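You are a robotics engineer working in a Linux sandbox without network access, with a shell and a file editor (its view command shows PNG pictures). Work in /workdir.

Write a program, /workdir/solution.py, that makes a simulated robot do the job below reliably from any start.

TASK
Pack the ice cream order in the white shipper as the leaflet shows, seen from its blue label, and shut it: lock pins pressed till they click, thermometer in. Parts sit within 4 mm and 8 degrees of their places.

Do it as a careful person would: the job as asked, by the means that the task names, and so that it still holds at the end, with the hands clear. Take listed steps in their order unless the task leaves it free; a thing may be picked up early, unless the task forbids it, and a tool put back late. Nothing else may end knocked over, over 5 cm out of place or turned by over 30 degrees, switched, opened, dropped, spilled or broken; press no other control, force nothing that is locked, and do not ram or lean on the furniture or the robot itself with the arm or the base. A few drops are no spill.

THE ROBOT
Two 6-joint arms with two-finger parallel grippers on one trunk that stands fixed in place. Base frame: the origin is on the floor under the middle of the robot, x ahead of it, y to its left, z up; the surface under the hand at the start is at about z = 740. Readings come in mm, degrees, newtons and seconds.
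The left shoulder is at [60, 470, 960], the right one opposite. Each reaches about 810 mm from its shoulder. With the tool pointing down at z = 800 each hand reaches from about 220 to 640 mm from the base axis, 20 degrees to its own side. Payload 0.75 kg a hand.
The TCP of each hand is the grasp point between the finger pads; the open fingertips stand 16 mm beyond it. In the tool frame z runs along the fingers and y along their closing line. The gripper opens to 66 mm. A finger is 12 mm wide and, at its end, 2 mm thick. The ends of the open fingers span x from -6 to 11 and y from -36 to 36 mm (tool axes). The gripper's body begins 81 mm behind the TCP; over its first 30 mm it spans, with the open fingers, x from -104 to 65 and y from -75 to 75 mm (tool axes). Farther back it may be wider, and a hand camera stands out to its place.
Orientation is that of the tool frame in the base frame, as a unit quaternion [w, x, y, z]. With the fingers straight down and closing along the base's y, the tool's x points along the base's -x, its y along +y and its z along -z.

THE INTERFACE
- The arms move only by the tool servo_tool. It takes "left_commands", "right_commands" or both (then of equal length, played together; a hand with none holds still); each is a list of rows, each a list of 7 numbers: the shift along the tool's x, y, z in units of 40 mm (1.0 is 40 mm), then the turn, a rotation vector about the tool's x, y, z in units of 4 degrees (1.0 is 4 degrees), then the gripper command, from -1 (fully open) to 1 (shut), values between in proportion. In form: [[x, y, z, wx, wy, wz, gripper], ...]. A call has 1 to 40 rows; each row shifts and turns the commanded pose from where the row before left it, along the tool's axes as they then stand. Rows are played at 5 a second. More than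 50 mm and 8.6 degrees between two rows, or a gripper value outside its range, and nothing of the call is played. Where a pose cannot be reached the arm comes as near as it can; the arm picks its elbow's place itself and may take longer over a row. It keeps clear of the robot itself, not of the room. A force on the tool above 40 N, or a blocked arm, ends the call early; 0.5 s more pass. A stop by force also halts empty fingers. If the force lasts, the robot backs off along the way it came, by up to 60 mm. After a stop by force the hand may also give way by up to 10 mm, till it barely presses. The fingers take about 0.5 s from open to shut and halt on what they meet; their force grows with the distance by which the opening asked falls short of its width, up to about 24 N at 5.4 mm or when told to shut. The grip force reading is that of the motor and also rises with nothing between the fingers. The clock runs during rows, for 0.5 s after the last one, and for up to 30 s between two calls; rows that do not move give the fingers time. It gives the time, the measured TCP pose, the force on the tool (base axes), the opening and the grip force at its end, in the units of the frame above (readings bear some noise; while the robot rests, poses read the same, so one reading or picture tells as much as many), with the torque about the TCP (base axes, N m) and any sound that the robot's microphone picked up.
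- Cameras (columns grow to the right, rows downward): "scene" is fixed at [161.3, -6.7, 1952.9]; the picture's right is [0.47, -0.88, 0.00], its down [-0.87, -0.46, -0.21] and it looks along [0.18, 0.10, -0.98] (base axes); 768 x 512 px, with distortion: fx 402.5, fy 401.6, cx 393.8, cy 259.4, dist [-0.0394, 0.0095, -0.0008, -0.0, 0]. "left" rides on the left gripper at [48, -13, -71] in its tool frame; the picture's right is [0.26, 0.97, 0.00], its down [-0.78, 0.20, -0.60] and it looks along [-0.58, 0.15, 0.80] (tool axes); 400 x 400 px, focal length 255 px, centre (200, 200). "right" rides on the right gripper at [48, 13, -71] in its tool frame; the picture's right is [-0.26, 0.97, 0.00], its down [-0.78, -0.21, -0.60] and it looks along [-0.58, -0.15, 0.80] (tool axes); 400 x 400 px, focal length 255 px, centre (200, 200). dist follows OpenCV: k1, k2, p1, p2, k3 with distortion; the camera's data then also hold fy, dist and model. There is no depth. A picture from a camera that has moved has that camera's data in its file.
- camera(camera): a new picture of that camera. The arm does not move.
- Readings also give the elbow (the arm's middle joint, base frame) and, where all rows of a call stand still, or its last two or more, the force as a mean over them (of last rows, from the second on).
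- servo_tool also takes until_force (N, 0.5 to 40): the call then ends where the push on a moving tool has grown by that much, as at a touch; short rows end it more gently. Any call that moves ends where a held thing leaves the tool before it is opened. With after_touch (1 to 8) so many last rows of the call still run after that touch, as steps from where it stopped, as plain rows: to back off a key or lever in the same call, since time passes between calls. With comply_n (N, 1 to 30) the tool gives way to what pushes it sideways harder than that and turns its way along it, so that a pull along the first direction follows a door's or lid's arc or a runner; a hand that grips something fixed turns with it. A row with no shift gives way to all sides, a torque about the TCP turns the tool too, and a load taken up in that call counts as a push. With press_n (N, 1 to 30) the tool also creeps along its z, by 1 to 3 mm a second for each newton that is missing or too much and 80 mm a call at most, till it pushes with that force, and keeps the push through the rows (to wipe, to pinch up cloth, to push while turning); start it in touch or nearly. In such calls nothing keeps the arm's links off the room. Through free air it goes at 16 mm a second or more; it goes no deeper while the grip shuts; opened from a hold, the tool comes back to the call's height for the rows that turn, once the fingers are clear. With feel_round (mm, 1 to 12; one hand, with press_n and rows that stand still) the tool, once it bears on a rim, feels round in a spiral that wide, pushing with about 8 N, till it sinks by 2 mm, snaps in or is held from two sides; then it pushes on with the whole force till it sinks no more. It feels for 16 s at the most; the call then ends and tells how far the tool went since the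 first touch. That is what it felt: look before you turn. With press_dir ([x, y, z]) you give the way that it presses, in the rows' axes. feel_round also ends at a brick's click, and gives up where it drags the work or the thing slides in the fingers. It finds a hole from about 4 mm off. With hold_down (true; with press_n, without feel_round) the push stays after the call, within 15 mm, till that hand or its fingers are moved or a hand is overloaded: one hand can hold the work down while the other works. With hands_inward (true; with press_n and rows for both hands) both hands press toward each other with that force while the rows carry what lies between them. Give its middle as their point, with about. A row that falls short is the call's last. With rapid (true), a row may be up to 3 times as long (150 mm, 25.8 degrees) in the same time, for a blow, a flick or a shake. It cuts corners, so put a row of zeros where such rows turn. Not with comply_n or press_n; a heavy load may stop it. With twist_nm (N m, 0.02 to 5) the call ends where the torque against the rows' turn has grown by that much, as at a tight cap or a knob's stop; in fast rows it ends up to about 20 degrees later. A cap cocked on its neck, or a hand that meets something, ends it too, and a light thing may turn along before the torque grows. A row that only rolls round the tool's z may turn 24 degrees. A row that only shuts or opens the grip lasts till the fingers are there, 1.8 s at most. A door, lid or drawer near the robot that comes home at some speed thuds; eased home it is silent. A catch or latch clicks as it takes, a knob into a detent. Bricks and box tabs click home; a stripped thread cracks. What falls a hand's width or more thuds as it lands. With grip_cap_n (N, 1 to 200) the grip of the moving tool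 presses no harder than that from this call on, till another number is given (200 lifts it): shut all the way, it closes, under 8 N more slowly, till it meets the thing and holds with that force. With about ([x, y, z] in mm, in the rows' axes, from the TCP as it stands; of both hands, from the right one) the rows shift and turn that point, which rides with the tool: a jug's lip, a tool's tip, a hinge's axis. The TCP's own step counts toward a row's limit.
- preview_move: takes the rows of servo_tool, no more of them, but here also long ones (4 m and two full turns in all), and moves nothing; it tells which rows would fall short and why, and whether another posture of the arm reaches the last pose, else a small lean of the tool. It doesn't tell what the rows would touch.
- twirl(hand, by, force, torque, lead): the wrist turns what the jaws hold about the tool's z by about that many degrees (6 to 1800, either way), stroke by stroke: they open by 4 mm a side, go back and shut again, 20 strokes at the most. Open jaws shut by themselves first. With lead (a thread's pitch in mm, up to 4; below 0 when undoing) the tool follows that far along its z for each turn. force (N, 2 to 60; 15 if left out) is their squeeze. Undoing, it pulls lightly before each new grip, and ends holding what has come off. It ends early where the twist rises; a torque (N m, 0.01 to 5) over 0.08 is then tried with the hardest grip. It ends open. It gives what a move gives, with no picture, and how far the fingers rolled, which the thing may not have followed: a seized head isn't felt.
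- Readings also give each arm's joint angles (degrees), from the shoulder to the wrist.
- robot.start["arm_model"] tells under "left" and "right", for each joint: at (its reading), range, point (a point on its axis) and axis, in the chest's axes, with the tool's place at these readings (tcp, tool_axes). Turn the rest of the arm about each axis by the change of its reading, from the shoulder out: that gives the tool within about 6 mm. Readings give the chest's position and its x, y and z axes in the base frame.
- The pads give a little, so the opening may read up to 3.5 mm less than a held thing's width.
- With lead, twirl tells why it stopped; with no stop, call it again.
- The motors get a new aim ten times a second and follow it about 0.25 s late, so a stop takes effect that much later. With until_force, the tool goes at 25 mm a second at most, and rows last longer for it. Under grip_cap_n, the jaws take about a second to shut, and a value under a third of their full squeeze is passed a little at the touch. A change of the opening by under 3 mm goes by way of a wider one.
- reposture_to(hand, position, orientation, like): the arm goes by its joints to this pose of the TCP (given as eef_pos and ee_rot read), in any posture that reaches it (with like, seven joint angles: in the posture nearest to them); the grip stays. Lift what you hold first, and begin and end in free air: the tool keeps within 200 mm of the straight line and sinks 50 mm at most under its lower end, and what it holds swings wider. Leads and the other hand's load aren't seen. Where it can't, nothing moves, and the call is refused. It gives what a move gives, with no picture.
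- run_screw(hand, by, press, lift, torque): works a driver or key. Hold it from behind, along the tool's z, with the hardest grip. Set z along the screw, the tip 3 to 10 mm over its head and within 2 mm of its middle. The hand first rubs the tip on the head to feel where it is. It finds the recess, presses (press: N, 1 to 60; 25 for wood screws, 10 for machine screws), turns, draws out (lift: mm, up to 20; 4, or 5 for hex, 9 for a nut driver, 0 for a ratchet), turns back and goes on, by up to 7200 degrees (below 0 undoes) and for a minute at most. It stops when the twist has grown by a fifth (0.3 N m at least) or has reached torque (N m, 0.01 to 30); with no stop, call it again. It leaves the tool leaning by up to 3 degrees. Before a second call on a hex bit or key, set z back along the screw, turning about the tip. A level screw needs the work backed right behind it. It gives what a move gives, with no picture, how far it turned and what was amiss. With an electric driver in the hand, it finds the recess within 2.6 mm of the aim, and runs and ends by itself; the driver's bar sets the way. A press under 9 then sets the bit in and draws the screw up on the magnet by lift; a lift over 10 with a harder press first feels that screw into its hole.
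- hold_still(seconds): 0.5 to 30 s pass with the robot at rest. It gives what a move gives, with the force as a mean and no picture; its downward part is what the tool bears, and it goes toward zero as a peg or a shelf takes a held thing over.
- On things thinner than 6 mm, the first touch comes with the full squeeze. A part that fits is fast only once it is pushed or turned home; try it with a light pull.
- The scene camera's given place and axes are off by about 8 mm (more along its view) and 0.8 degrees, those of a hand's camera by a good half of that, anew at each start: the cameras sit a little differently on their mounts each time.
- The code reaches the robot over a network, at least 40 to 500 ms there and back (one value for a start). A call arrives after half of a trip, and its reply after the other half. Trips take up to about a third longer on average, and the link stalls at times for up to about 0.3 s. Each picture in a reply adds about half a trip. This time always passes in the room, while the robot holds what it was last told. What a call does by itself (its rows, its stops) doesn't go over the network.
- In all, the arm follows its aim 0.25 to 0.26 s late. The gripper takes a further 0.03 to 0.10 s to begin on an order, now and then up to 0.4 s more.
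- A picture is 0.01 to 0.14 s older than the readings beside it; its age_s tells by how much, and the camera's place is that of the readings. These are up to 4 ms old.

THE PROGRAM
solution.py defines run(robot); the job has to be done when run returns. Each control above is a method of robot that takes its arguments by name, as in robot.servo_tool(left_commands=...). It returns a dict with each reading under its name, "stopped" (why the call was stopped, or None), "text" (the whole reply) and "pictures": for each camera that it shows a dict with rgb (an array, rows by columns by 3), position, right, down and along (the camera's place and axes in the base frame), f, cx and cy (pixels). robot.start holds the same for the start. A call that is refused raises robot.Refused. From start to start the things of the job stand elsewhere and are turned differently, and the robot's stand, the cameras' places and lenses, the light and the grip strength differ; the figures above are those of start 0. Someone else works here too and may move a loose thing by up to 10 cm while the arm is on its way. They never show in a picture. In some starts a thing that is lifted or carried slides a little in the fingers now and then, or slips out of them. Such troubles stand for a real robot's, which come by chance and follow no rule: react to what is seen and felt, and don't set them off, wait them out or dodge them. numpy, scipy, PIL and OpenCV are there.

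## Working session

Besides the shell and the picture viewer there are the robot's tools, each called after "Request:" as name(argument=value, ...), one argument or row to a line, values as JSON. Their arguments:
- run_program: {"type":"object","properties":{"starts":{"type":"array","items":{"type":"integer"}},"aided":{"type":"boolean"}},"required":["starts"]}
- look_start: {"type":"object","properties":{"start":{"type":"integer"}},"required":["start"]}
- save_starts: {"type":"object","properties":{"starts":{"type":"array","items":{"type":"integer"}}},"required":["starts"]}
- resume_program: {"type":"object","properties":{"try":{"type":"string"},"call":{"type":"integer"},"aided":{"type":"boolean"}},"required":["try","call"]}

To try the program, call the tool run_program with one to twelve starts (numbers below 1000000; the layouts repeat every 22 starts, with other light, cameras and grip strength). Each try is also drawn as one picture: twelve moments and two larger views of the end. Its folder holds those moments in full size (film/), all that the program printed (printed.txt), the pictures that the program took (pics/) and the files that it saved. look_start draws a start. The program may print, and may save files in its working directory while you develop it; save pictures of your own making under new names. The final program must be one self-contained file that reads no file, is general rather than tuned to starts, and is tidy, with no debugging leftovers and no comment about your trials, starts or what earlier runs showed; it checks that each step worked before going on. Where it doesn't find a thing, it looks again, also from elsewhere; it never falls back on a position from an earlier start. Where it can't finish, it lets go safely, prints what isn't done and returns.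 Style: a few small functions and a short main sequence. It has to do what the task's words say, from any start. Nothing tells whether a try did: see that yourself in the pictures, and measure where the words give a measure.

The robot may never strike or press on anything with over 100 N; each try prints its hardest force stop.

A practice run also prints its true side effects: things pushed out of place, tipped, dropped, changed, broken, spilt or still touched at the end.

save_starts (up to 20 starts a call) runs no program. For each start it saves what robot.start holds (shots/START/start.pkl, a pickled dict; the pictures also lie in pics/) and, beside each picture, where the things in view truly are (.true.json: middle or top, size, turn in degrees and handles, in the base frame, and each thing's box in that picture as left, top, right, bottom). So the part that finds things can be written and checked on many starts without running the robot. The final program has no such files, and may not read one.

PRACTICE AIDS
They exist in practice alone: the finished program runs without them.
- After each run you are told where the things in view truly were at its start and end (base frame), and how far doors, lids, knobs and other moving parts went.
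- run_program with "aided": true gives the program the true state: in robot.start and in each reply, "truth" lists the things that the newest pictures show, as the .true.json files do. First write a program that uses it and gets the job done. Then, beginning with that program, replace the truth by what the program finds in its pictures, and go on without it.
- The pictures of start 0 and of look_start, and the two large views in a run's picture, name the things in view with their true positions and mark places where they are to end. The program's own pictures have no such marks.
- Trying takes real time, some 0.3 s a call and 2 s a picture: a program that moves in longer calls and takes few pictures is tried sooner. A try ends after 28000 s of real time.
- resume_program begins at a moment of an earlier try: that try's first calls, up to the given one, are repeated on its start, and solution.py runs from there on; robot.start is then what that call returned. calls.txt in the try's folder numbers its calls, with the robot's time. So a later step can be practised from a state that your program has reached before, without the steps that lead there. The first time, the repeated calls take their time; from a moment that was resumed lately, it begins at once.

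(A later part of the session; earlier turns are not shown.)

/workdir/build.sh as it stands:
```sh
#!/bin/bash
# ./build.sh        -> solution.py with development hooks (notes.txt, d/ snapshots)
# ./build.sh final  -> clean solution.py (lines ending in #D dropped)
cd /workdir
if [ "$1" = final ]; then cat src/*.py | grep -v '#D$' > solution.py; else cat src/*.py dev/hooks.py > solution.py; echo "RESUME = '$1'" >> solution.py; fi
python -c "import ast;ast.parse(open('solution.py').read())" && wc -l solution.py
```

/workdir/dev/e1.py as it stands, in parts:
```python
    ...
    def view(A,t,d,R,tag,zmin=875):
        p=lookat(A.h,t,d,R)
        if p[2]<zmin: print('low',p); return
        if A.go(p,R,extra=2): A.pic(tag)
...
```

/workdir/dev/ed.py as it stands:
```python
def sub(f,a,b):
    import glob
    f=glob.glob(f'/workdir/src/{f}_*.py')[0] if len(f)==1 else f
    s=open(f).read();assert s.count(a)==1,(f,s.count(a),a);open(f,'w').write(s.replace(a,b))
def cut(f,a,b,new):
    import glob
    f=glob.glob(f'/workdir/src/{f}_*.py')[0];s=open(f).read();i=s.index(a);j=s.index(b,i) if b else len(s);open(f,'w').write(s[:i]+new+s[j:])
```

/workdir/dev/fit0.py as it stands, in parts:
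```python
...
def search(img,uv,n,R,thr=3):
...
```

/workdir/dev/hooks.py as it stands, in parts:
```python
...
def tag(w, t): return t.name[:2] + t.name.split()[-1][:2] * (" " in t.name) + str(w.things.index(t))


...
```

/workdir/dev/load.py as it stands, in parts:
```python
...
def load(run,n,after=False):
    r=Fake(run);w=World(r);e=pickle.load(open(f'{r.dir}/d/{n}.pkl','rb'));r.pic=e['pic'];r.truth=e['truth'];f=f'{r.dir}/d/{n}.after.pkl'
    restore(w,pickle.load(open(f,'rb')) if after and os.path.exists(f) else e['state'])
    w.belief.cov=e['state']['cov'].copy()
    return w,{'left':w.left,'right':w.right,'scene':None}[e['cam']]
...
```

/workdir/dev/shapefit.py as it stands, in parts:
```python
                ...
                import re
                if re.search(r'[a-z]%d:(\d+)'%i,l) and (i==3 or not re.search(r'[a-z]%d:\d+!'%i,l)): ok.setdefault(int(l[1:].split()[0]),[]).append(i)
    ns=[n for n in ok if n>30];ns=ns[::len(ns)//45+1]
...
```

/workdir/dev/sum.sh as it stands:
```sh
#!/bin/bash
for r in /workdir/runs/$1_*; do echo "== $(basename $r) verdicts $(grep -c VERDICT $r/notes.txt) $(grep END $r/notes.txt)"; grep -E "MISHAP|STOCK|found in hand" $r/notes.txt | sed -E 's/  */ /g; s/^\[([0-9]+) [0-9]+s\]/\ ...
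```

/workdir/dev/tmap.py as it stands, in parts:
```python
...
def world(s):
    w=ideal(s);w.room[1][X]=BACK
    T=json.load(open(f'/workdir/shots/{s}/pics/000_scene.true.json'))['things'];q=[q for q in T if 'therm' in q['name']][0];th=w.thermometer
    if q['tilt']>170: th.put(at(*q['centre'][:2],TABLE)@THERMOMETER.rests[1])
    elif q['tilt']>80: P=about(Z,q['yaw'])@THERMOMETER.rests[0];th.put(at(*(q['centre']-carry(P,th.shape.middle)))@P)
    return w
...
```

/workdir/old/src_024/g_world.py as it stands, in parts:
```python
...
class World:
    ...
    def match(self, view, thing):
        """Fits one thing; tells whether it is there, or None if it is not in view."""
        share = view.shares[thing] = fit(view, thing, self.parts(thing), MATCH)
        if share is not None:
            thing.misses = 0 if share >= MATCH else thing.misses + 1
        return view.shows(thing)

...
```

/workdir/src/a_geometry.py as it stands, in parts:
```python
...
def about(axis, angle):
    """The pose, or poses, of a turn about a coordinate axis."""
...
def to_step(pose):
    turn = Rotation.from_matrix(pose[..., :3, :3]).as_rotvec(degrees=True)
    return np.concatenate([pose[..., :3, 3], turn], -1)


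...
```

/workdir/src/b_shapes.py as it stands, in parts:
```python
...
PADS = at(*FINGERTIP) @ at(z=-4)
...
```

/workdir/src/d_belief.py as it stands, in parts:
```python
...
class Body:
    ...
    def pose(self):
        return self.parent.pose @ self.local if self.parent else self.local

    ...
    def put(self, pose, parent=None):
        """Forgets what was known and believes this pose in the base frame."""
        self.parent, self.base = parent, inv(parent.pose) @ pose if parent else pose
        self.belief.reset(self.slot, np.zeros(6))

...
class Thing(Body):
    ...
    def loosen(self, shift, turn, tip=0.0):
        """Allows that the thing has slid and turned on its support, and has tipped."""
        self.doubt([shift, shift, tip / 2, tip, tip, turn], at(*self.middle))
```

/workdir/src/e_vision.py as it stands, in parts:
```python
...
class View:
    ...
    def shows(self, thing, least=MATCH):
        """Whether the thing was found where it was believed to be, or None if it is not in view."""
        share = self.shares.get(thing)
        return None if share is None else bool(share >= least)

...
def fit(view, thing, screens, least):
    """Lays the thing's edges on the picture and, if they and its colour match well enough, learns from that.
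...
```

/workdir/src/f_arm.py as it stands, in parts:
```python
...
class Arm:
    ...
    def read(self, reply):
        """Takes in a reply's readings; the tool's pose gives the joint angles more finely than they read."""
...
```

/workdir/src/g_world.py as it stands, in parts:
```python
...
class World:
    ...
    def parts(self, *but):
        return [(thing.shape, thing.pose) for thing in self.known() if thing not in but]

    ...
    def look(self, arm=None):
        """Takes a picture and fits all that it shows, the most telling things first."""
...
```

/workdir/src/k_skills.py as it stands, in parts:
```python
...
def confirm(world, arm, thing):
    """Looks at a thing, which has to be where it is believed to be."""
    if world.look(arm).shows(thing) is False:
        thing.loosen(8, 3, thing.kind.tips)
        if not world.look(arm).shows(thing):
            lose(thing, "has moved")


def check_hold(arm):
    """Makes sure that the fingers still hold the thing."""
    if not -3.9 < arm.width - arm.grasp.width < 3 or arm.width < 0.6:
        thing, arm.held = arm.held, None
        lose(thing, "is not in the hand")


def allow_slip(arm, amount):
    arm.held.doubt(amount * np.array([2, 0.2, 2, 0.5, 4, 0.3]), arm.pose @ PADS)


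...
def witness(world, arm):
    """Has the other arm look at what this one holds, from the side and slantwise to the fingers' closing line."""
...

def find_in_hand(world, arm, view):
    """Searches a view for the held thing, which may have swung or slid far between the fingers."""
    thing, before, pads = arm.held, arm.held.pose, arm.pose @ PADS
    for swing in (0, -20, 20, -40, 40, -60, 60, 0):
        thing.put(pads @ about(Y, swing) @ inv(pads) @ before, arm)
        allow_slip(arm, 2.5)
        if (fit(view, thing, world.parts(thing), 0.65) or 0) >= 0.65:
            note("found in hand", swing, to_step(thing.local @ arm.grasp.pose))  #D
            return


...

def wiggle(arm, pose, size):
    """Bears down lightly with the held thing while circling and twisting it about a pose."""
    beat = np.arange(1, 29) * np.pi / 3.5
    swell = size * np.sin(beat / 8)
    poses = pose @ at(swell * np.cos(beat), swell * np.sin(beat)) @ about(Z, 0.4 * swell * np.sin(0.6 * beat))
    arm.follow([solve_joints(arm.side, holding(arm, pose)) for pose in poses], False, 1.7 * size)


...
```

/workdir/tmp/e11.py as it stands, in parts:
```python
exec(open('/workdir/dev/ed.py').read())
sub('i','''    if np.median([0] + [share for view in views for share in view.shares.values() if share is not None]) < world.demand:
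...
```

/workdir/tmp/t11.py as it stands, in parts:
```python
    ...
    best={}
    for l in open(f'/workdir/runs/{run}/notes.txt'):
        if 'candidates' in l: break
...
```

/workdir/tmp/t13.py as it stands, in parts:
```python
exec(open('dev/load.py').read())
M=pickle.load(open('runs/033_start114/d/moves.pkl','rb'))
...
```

```bash
cd /workdir; cat src/d_belief.py | sed -n 1,89p | grep -v '^$' | head -80; python - <<'E'
exec(open('dev/ed.py').read())
cut('k','def find_in_hand','def wiggle','''def find_in_hand(world, arm, views):
    """Searches views for the held thing, which may have swung or slid far between the fingers."""
    thing, before, pads, belief = arm.held, arm.held.pose, arm.pose @ PADS, world.belief
    prior, screens = (belief.mean, belief.cov), world.parts(thing)

    def agreement(guess):
        swing, order = guess
        belief.mean, belief.cov = map(np.copy, prior)
        thing.put(pads @ about(Y, swing) @ inv(pads) @ before, arm)
        allow_slip(arm, 2.5)
        shares = [fit(view, thing, screens, 0.65) or 0 for view in order]
        return sum(np.square(shares)) - norm(to_step(inv(before) @ thing.pose)) / 300

    agreement(max(itertools.product(range(-60, 61, 20), itertools.permutations(views)), key=agreement))
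    note("found in hand", to_step(thing.local @ arm.grasp.pose))  #D


def measure(world, arm, place, again=False):
    """Looks how the held thing stands to a place; with both hands' cameras where it has to fit into something."""
    check_hold(arm)
    allow_slip(arm, 0.4 if again else 1)
    views = []
    if place.host:
        place.host.loosen(2, 1)
        views.append(world.look(arm.other) if again else witness(world, arm))
    views.append(world.look(arm))
    if any(view.shows(arm.held) is False for view in views):
        find_in_hand(world, arm, views)
    if place.host and not any(view.shows(place.host) for view in views):
        confirm(world, arm, place.host)


''')
E
cat > tmp/t14.py <<'E'
exec(open('dev/load.py').read())
import re
def seen(w,v): pass
def note(*a): pass
def err(w,t):
    c=[q for q in w.robot.truth or [] if all(k in q['name'] for k in t.name.split())]
    if not c: return 'no truth'
    q=min(c,key=lambda q:norm(q['centre']-t.middle)); return '%4.1f tilt %3.0f/%3.0f'%(norm(q['centre']-t.middle),np.degrees(np.arccos(t.pose[2,2])),q['tilt'])
runs=sorted(sum([glob.glob(f'runs/{p}_*') for p in sys.argv[1:]],[]))
for r in runs:
    run=os.path.basename(r); L=open(r+'/notes.txt').read().split('\n')
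    for k,l in enumerate(L):
        if 'found in hand' in l:
            n=int(l[1:].split()[0])
            w,cam=load(run,n); arm=[a for a in w.arms if a.held][0]; t=arm.held; e0=err(w,t)
            views=[w.look(cam)]
            if cam is not arm and os.path.exists(f'{r}/d/{n+1}.pkl'):
                e=pickle.load(open(f'{r}/d/{n+1}.pkl','rb')); w.robot.pic=e['pic']; w.robot.truth=e['truth']; views.append(w.look(arm))
                w2,_=load(run,n+1,True); old=err(w2,w2.things[w.things.index(t)])
            else: old='-'
            e0=err(w,t); t0=time.time(); find_in_hand(w,arm,views)
            print(run,n,tag(w,t),[v.shares.get(t) and round(float(v.shares[t]),2) for v in views],'before',e0,'| old',old,'| new',err(w,t),[round(float(fit(v,t,w.parts(t),2) or 0),2) for v in views],'%.1fs'%(time.time()-t0))
E
python tmp/t14.py 027 029 030 033 035 2>&1 | cut -c1-170 | head -50
```

```text
# ---------------------------------------------------------------- what is believed
class Belief:
    """The mean and covariance of everything uncertain."""
    def __init__(self):
        self.mean, self.cov, self.sigmas = np.zeros(0), np.zeros((0, 0)), []
    def add(self, sigmas):
        slot = slice(len(self.mean), len(self.mean) + len(sigmas))
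        self.mean, self.cov = np.pad(self.mean, (0, len(sigmas))), np.pad(self.cov, (0, len(sigmas)))
        self.sigmas.append((slot, sigmas))
        self.reset(slot, sigmas)
        return slot
    def forget(self):
        for slot, sigmas in self.sigmas:
            self.reset(slot, sigmas)
    def reset(self, slot, sigmas):
        self.mean[slot] = self.cov[slot] = self.cov[:, slot] = 0
        self.widen(slot, sigmas)
    def widen(self, slot, sigmas, axes=np.eye(6)):
        self.cov[slot, slot] += axes @ np.diag(np.square(sigmas) + 1e-6) @ axes.T
    def root(self, used):
        """A matrix that turns unit noise into likely changes, as far as they touch the used entries."""
        return np.linalg.solve(np.linalg.cholesky(self.cov[np.ix_(used, used)]), self.cov[used]).T
def turning(pose, axis):
    """The twist, about the base's origin, of a degree's turn about an axis of the pose."""
    (x, y, z), (a, b, c) = pose[:3, 3], np.radians(pose[:3, axis])
    return np.array([y * c - z * b, z * a - x * c, x * b - y * a, a, b, c])
class Body:
    """A frame with an uncertain pose that rides on its parent, if it has one."""
    def __init__(self, belief, parent=None, local=np.eye(4), sigmas=(0,) * 6):
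        self.belief, self.parent, self.base = belief, parent, local
        self.slot = belief.add(sigmas)
    @property
    def local(self):
        return self.base @ to_pose(self.belief.mean[self.slot])
    @property
    def pose(self):
        return self.parent.pose @ self.local if self.parent else self.local
    def twists(self):
        """How each entry of the belief moves this body."""
        twists = self.parent.twists() if self.parent else np.zeros((6, len(self.belief.mean)))
        pose, own = self.pose, twists[:, self.slot]
        own[:3, :3], own[:, 3:] = pose[:3, :3], np.transpose([turning(pose, axis) for axis in (X, Y, Z)])
        return twists
    def put(self, pose, parent=None):
        """Forgets what was known and believes this pose in the base frame."""
        self.parent, self.base = parent, inv(parent.pose) @ pose if parent else pose
        self.belief.reset(self.slot, np.zeros(6))
    def doubt(self, sigmas, frame):
        """Grows less sure of the pose, along and about the axes of the frame."""
        frame, axes = inv(self.pose) @ frame, np.zeros((6, 6))
        axes[:3, :3] = axes[3:, 3:] = frame[:3, :3]
        axes[:3, 3:] = np.transpose([turning(frame, axis)[:3] for axis in (X, Y, Z)])
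        self.belief.widen(self.slot, sigmas, axes)
class Thing(Body):
    """A body that can be seen."""
    def __init__(self, belief, name, kind):
        super().__init__(belief)
        self.name, self.kind, self.shape = name, kind, kind.shape
        self.found, self.misses, self.clicked, self.home, self.heading = False, 0, False, None, np.zeros(3)
    @property
    def middle(self):
        return carry(self.pose, self.shape.middle)
    def loosen(self, shift, turn, tip=0.0):
        """Allows that the thing has slid and turned on its support, and has tipped."""
        self.doubt([shift, shift, tip / 2, tip, tip, turn], at(*self.middle))
027_start45 193 shdi6 [0.49, 0.96] before  5.7 tilt   3/  6 | old  5.7 tilt   7/  6 | new  6.7 tilt   6/  6 [0.89, 0.94] 1.1s
027_start46 847 lopi17 [0.76, 0.95] before  4.9 tilt   5/  5 | old  4.8 tilt   5/  5 | new  4.8 tilt   5/  5 [0.94, 0.97] 0.8s
029_start67 493 stcu11 [0.52, 0.51] before  6.9 tilt   0/ 17 | old  7.2 tilt   8/ 17 | new  6.1 tilt  18/ 17 [0.98, 0.96] 1.1s
029_start67 649 stcu11 [0.29, 0.95] before  8.6 tilt   1/ 15 | old  5.7 tilt  14/ 15 | new  5.6 tilt  14/ 15 [0.63, 1.0] 1.0s
030_start82 342 shdi6 [0.5, 0.97] before  7.7 tilt   6/ 11 | old  7.2 tilt  10/ 11 | new  7.2 tilt  10/ 11 [0.9, 1.0] 1.3s
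030_start82 405 shdi6 [0.4, 0.94] before  6.6 tilt   6/  8 | old  7.8 tilt   9/  8 | new  6.4 tilt   8/  8 [0.78, 0.99] 1.3s
030_start82 822 stcu12 [0.91] before  8.9 tilt   4/  5 | old - | new  9.0 tilt   5/  5 [0.87] 0.2s
030_start92 599 stcu11 [0.41, 0.46] before  6.5 tilt   1/ 36 | old  1.3 tilt  36/ 36 | new  1.3 tilt  36/ 36 [0.81, 0.99] 0.9s
030_start95 196 lodi4 [0.56, 0.9] before 17.6 tilt   0/  1 | old  9.2 tilt   0/  1 | new 16.9 tilt   1/  1 [0.74, 0.91] 1.0s
030_start95 295 lodi4 [0.51, 0.83] before 18.7 tilt   1/  1 | old 15.2 tilt   1/  1 | new 19.4 tilt   1/  1 [0.52, 0.86] 1.2s
030_start95 425 lodi4 [0.45, 0.82] before 19.5 tilt   7/  8 | old 19.9 tilt  10/  8 | new 18.5 tilt  12/  8 [0.55, 0.9] 1.4s
030_start95 428 lodi4 [0.53, 0.86] before 20.6 tilt   0/  2 | old 16.8 tilt   3/  2 | new 17.0 tilt   3/  2 [0.4, 0.79] 1.3s
030_start95 451 lodi4 [0.49, 0.68] before 16.6 tilt   5/  8 | old 15.4 tilt   8/  8 | new 19.7 tilt   6/  8 [0.5, 0.81] 1.4s
030_start95 491 lodi4 [0.51, 0.86] before 18.1 tilt   6/  8 | old 12.2 tilt   7/  8 | new 16.1 tilt   8/  8 [0.77, 0.85] 1.3s
033_start100 410 chcu14 [0.18, 0.95] before  8.7 tilt   0/  1 | old  9.7 tilt  52/  1 | new  8.7 tilt   0/  1 [0.29, 0.95] 1.1s
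033_start100 415 chcu14 [0.28] before  9.1 tilt   1/ 52 | old - | new  8.2 tilt  53/ 52 [0.92] 0.4s
033_start108 73 lopi18 [0.52, 0.92] before  5.0 tilt   0/  6 | old  5.4 tilt   6/  6 | new  4.9 tilt   6/  6 [0.0, 0.96] 0.7s
033_start108 82 lopi18 [0.46, 0.61] before  7.4 tilt   0/ 18 | old  4.1 tilt  18/ 18 | new  4.3 tilt  18/ 18 [0.88, 0.91] 0.6s
033_start108 258 shdi6 [0.42, 0.53] before 70.0 tilt   0/  2 | old 76.5 tilt  34/  2 | new 76.2 tilt  34/  2 [0.95, 0.97] 1.0s
033_start108 307 shdi6 [0.3, 0.67] before 86.3 tilt   2/  0 | old 84.9 tilt   9/  0 | new 84.9 tilt   8/  0 [0.7, 0.82] 1.0s
033_start108 544 shdi5 [0.45, 0.45] before 14.3 tilt   1/ 26 | old  6.6 tilt  23/ 26 | new  5.7 tilt  26/ 26 [0.94, 1.0] 0.9s
033_start108 741 shdi5 [0.54, 0.95] before  5.4 tilt   4/  6 | old  4.7 tilt   6/  6 | new  4.7 tilt   6/  6 [0.75, 0.99] 1.1s
033_start108 788 shdi6 [0.53, 0.92] before 75.9 tilt   3/ 90 | old 78.2 tilt   8/ 90 | new 78.2 tilt   8/ 90 [0.86, 0.93] 1.1s
033_start113 184 lodi4 [0.42, 0.73] before 157.0 tilt   1/  0 | old 155.6 tilt   6/  0 | new 155.6 tilt   5/  0 [0.77, 0.64] 1.0s
033_start113 240 shdi6 [0.44, 0.49] before 86.9 tilt   0/  0 | old 84.5 tilt  10/  0 | new 84.6 tilt  10/  0 [0.8, 0.72] 0.8s
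033_start113 247 shdi6 [0.53, 0.44] before 86.9 tilt   0/  0 | old 84.4 tilt  11/  0 | new 84.3 tilt  11/  0 [0.87, 0.69] 1.2s
033_start113 295 shdi6 [0.5, 0.59] before 88.2 tilt   2/  0 | old 86.7 tilt   8/  0 | new 86.6 tilt   8/  0 [0.75, 0.71] 1.4s
033_start113 334 shdi6 [0.51, 0.33] before 74.6 tilt   0/  0 | old 68.3 tilt  65/  0 | new 75.3 tilt  25/  0 [0.7, 0.79] 1.2s
035_start116 231 shdi6 [0.53, 0.97] before 221.3 tilt   3/  0 | old 222.3 tilt   6/  0 | new 222.3 tilt   6/  0 [0.84, 1.0] 1.1s
035_start117 304 picu16 [0.55, 0.63] before  5.1 tilt   0/  9 | old  5.7 tilt   2/  9 | new  3.7 tilt  10/  9 [0.92, 0.95] 1.3s
035_start119 538 chcu13 [0.35, 0.95] before  2.9 tilt   0/  0 | old  9.7 tilt  21/  0 | new  5.1 tilt   7/  0 [0.59, 0.88] 1.3s
035_start119 548 chcu13 [0.54, 0.95] before  3.7 tilt   2/  3 | old  3.7 tilt  13/  3 | new  3.5 tilt   3/  3 [0.45, 0.95] 0.7s
035_start119 556 chcu13 [0.38, 0.82] before  3.9 tilt   2/ 12 | old  2.8 tilt  12/ 12 | new  2.9 tilt  12/ 12 [0.93, 0.97] 0.8s
035_start119 560 chcu13 [0.52, 0.97] before  3.0 tilt   1/  1 | old  5.5 tilt  14/  1 | new  2.9 tilt   1/  1 [0.41, 0.97] 0.8s
035_start122 458 chcu14 [0.56, 0.95] before 510.2 tilt   0/  0 | old 511.3 tilt   3/  0 | new 510.1 tilt   1/  0 [0.61, 0.94] 0.9s
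```

```bash
cd /workdir; cat > tmp/t15.py <<'E'
exec(open('tmp/t14.py').read().split('runs=')[0])
runs=sorted(sum([glob.glob(f'runs/{p}_*') for p in sys.argv[1:]],[]));total=0
for r in runs:
    run=os.path.basename(r); L=open(r+'/notes.txt').read().split('\n')
    for k,l in enumerate(L[1:],1):
        m=re.match(r'\[(\d+) \d+s\] look ([LR])',l); p=re.match(r'\[(\d+) \d+s\] look ([LR])',L[k-1])
        if m and p and int(m[1])==int(p[1])+1 and m[2]!=p[2] and '!' in l:
            n=int(m[1]); s=pickle.load(open(f'{r}/d/{n}.after.pkl','rb')); h=s['arms']['LR'.index(m[2])]['held']
            if h is None or not re.search(r'[a-z]%d:\d+!'%h,l): continue
            w,cam=load(run,n-1); arm=cam.other; t=arm.held
            views=[w.look(cam)]
            e=pickle.load(open(f'{r}/d/{n}.pkl','rb')); w.robot.pic=e['pic']; w.robot.truth=e['truth']; views.append(w.look(arm))
            e0=err(w,t); b=t.pose; find_in_hand(w,arm,views)
            print(run,n,tag(w,t),[v.shares.get(t) and round(float(v.shares[t]),2) for v in views],'before',e0,'| new',err(w,t),[round(float(fit(v,t,w.parts(t),2) or 0),2) for v in views],to_step(inv(b)@t.pose).round(1))
E
python tmp/t15.py 029 034 035 2>&1 | cut -c1-170 | head -40
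```

```text
029_start57 271 chcu13 [0.81, 0.6] before  3.0 tilt   3/  8 | new  3.8 tilt   7/  8 [0.85, 0.98] [ 4.1  0.3 -1.8  1.2 -4.   0.5]
029_start57 274 chcu13 [0.6, 0.5] before  6.9 tilt   1/ 14 | new  4.3 tilt  13/ 14 [0.64, 0.91] [ 11.9  -3.3   7.2  -3.5 -13.5   0.7]
029_start67 406 stcu11 [0.59, 0.51] before  7.6 tilt   1/  8 | new  5.6 tilt   8/  8 [0.63, 0.9] [ 1.3  3.1  0.3  4.5 -7.1  0.7]
029_start67 426 stcu11 [0.66, 0.51] before  7.3 tilt   0/ 12 | new  5.8 tilt  12/ 12 [0.78, 0.94] [  4.1   3.2  -1.    4.9 -10.5   0.3]
029_start67 429 stcu11 [0.6, 0.56] before  6.8 tilt   0/ 12 | new  6.3 tilt  12/ 12 [0.65, 0.85] [  6.8   2.2  -1.8   3.2 -11.    0.8]
029_start67 448 stcu11 [0.67, 0.5] before  5.9 tilt   1/ 15 | new  6.1 tilt  15/ 15 [0.8, 0.93] [  8.    2.1  -1.    3.5 -13.1   1. ]
029_start67 471 stcu11 [0.77, 0.47] before  6.9 tilt   5/ 16 | new  5.0 tilt  16/ 16 [0.8, 0.95] [  2.5  -0.1   0.6   1.2 -11.5   0.8]
029_start67 474 stcu11 [0.93, 0.34] before  6.5 tilt   1/ 12 | new  4.9 tilt  12/ 12 [0.83, 0.9] [  2.6  -0.2  -0.3   1.4 -11.1   0.3]
029_start67 497 stcu11 [0.77, 0.62] before  6.3 tilt   3/  8 | new  6.2 tilt  10/  8 [0.95, 0.99] [ 3.7 -0.1 -0.3  1.3 -6.3 -0.1]
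029_start67 517 stcu11 [0.86, 0.59] before  5.6 tilt   8/ 11 | new  5.2 tilt  12/ 11 [0.95, 1.0] [ 1.9 -0.2  0.5  0.8 -3.7  0. ]
029_start67 522 stcu11 [0.85, 0.99] before  5.3 tilt   6/  6 | new  5.2 tilt   6/  6 [0.89, 0.99] [ 0.  -0.  -0.   0.2 -0.  -0. ]
029_start67 525 stcu11 [0.68, 0.4] before  7.4 tilt   0/  7 | new  5.4 tilt   7/  7 [0.99, 1.0] [ 2.3 -1.1 -2.3  0.7 -6.9  0.2]
029_start67 548 stcu11 [0.85, 1.0] before  5.0 tilt   6/  7 | new  5.2 tilt   7/  7 [0.96, 1.0] [ 0.6  0.2 -0.1  0.5 -0.8 -0. ]
029_start67 551 stcu11 [0.66, 0.4] before  7.3 tilt   1/  8 | new  5.6 tilt   8/  8 [0.88, 0.98] [ 3.9 -1.1 -2.3  0.8 -8.9  0.4]
029_start67 571 stcu11 [0.79, 0.89] before  5.5 tilt   6/  6 | new  5.5 tilt   7/  6 [0.89, 0.98] [ 0.4  0.2 -0.   0.7 -0.8 -0.1]
029_start67 574 stcu11 [0.62, 0.43] before  7.5 tilt   0/  7 | new  5.4 tilt   7/  7 [0.96, 0.96] [ 2.5 -1.1 -2.2  0.9 -7.6  0.2]
```

```bash
cd /workdir; cat dev/drops.py; for r in runs/02[4-9]_* runs/03[345]_*; do [ -f $r/notes.txt ] && grep -A8 "MISHAP.*left the tool" $r/notes.txt | grep -E "MISHAP|STOCK" | sed -E 's/  */ /g; s/^\[([0-9]+) [0-9]+s\]/\1/; s/; the commanded.*//; s/did not get there \(stopped in//; s/\(.* hand.*//' | tr '\n' ' ' | sed "s|^|$(basename $r) |; s/$/\n/" ; done | cut -c1-260 | head -30
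```

```text
# ---- forced drops (development only)
ODDS = {"cup": .4, "brick": .3, "lid": .4, "pin": .4, "thermometer": .4, "divider": 0.0}
_D = {"doom": None, "rng": None, "last": None, "fails": 0}
_take, _getattr, _advance = take, Logged.__getattr__, advance


def take(world, arm, thing, grasp):
    _take(world, arm, thing, grasp)
    _D["rng"] = _D["rng"] or np.random.default_rng(int(abs(world.scene.base[0, 3]) * 1000))
    if _D["rng"].random() < ODDS[thing.name.split()[-1]] * (0.3 if _D["last"] is thing else 1):
        _D["doom"], _D["last"] = [arm, int(_D["rng"].choice([5, 6, 8, 9, 12, 13, 16, 19, 22, 26]))], thing


def _dropping(s, name):
    call = _getattr(s, name)
    def wrapped(**kw):
        if name != "servo_tool": _D["doom"] = None
        if _D["doom"] and _D["doom"][0].name + "_commands" in kw:
            (arm, k), (key,) = _D["doom"], kw; rows = kw[key]; _D["doom"] = None; k = min(k, len(rows) - 2)
            g = float(1 - 2 * min(arm.width + 7, OPEN) / OPEN)
            r = dict(call(**{key: rows[:k] + [row[:6] + [g] for row in rows[k:k + 2]] + [[0] * 6 + [g]] + [[0] * 6 + [1]] * 3}))
            note("FORCED", tag(s.world, arm.held), "row", k, "tcp", r[arm.name + "_eef_pos"]); r["stopped"] = "forced drop"
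            return r
        return call(**kw)
    return wrapped


Logged.__getattr__ = _dropping
_find_again = find_again


def truth_of(world, t, near):
    c = [q for q in world.robot.truth or [] if all(k in q["name"] for k in t.name.split())]
    c = [q for q in c if not any(o is not t and o.found and o.kind is t.kind and norm(o.middle - q["centre"]) < 9 for o in world.things)]
    return min(c, key=lambda q: norm(q["centre"] - near)) if c else None


def give_up(world, t):
    note("GIVEUP", tag(world, t))
    for seat in [seat for seat in world.open_seats() if seat.kind is t.kind][:1]:
        world.seats.remove(seat); world.steps = [[s for s in step if s is not seat] for step in world.steps]; world.steps = [s for s in world.steps if s]
    if not t.found: t.put(at(0, 0, -500))
    t.kind, t.found, t.gone, t.home = Kind(t.shape), True, True, None
    for group in (world.cups, world.pins):
        if t in group: group.remove(t)


def find_again(world, thing):
    if getattr(thing, "gone", 0): thing.misses = 0; return
    near = thing.middle
    try: _find_again(world, thing)
    finally:
        q = truth_of(world, thing, near)
        note("REFOUND" if thing.found else "NOTFOUND", tag(world, thing), thing.middle.round(), round(float(np.degrees(np.arccos(min(thing.pose[Z, Z], 1))))), "true", q and (q["centre"], q["tilt"], q["yaw"]))


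def advance(world):
    if _LOG["t"] > 3300: finish(world); raise RuntimeError("dev stop")
    try: return _advance(world)
    except Trouble as e:
        if "not to be found" in str(e): give_up(world, next(t for t in world.things if not t.found))
        if "cannot be grasped" in str(e):
            c = [t for t in world.things if t.name in str(e) and not t.home and not getattr(t, "gone", 0)]
            if c: give_up(world, c[0])
        raise
024_start17 804 MISHAP the left arm  row 7  809 STOCK shipper True 2 
025_start0 1413 MISHAP the left arm  row 7  1418 STOCK thermometer False 0 
025_start37 388 MISHAP the right arm  row 14  393 STOCK pistachio cup False 0 558 MISHAP the right arm  row 40  563 STOCK ice brick False 0 
027_start46 289 MISHAP the right arm  row 7  294 STOCK pistachio cup False 0 
029_start51 395 MISHAP the right arm  row 10  400 STOCK chocolate cup False 0 
029_start65 278 MISHAP the right arm  row 18  283 STOCK pistachio cup False 0 347 MISHAP the left arm  row 7  352 STOCK chocolate cup False 0 
029_start67 352 MISHAP the left arm  row 21  357 STOCK strawberry cup False 0 
034_start104 395 MISHAP the left arm  row 12  400 STOCK strawberry cup False 0 404 STOCK lock pin True 2 675 MISHAP the left arm  row 12  680 STOCK pistachio cup False 0 
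034_start111 529 MISHAP the left arm  row 7  534 STOCK chocolate cup False 0 580 MISHAP the right arm  row 7  585 STOCK pistachio cup False 0 1041 MISHAP the left arm  row 7  1046 STOCK thermometer False 0 
035_start120 317 MISHAP the left arm  row 13  322 STOCK chocolate cup False 0 
```

```bash
cd /workdir; sed -i 's/"brick": .3, "lid": .4/"brick": .2, "lid": .3/; s/"cup": .4/"cup": .33/' dev/drops.py; ./build.sh && cat dev/drops.py >> solution.py; cp -r src old/src_036
```

```text
2299 solution.py
```

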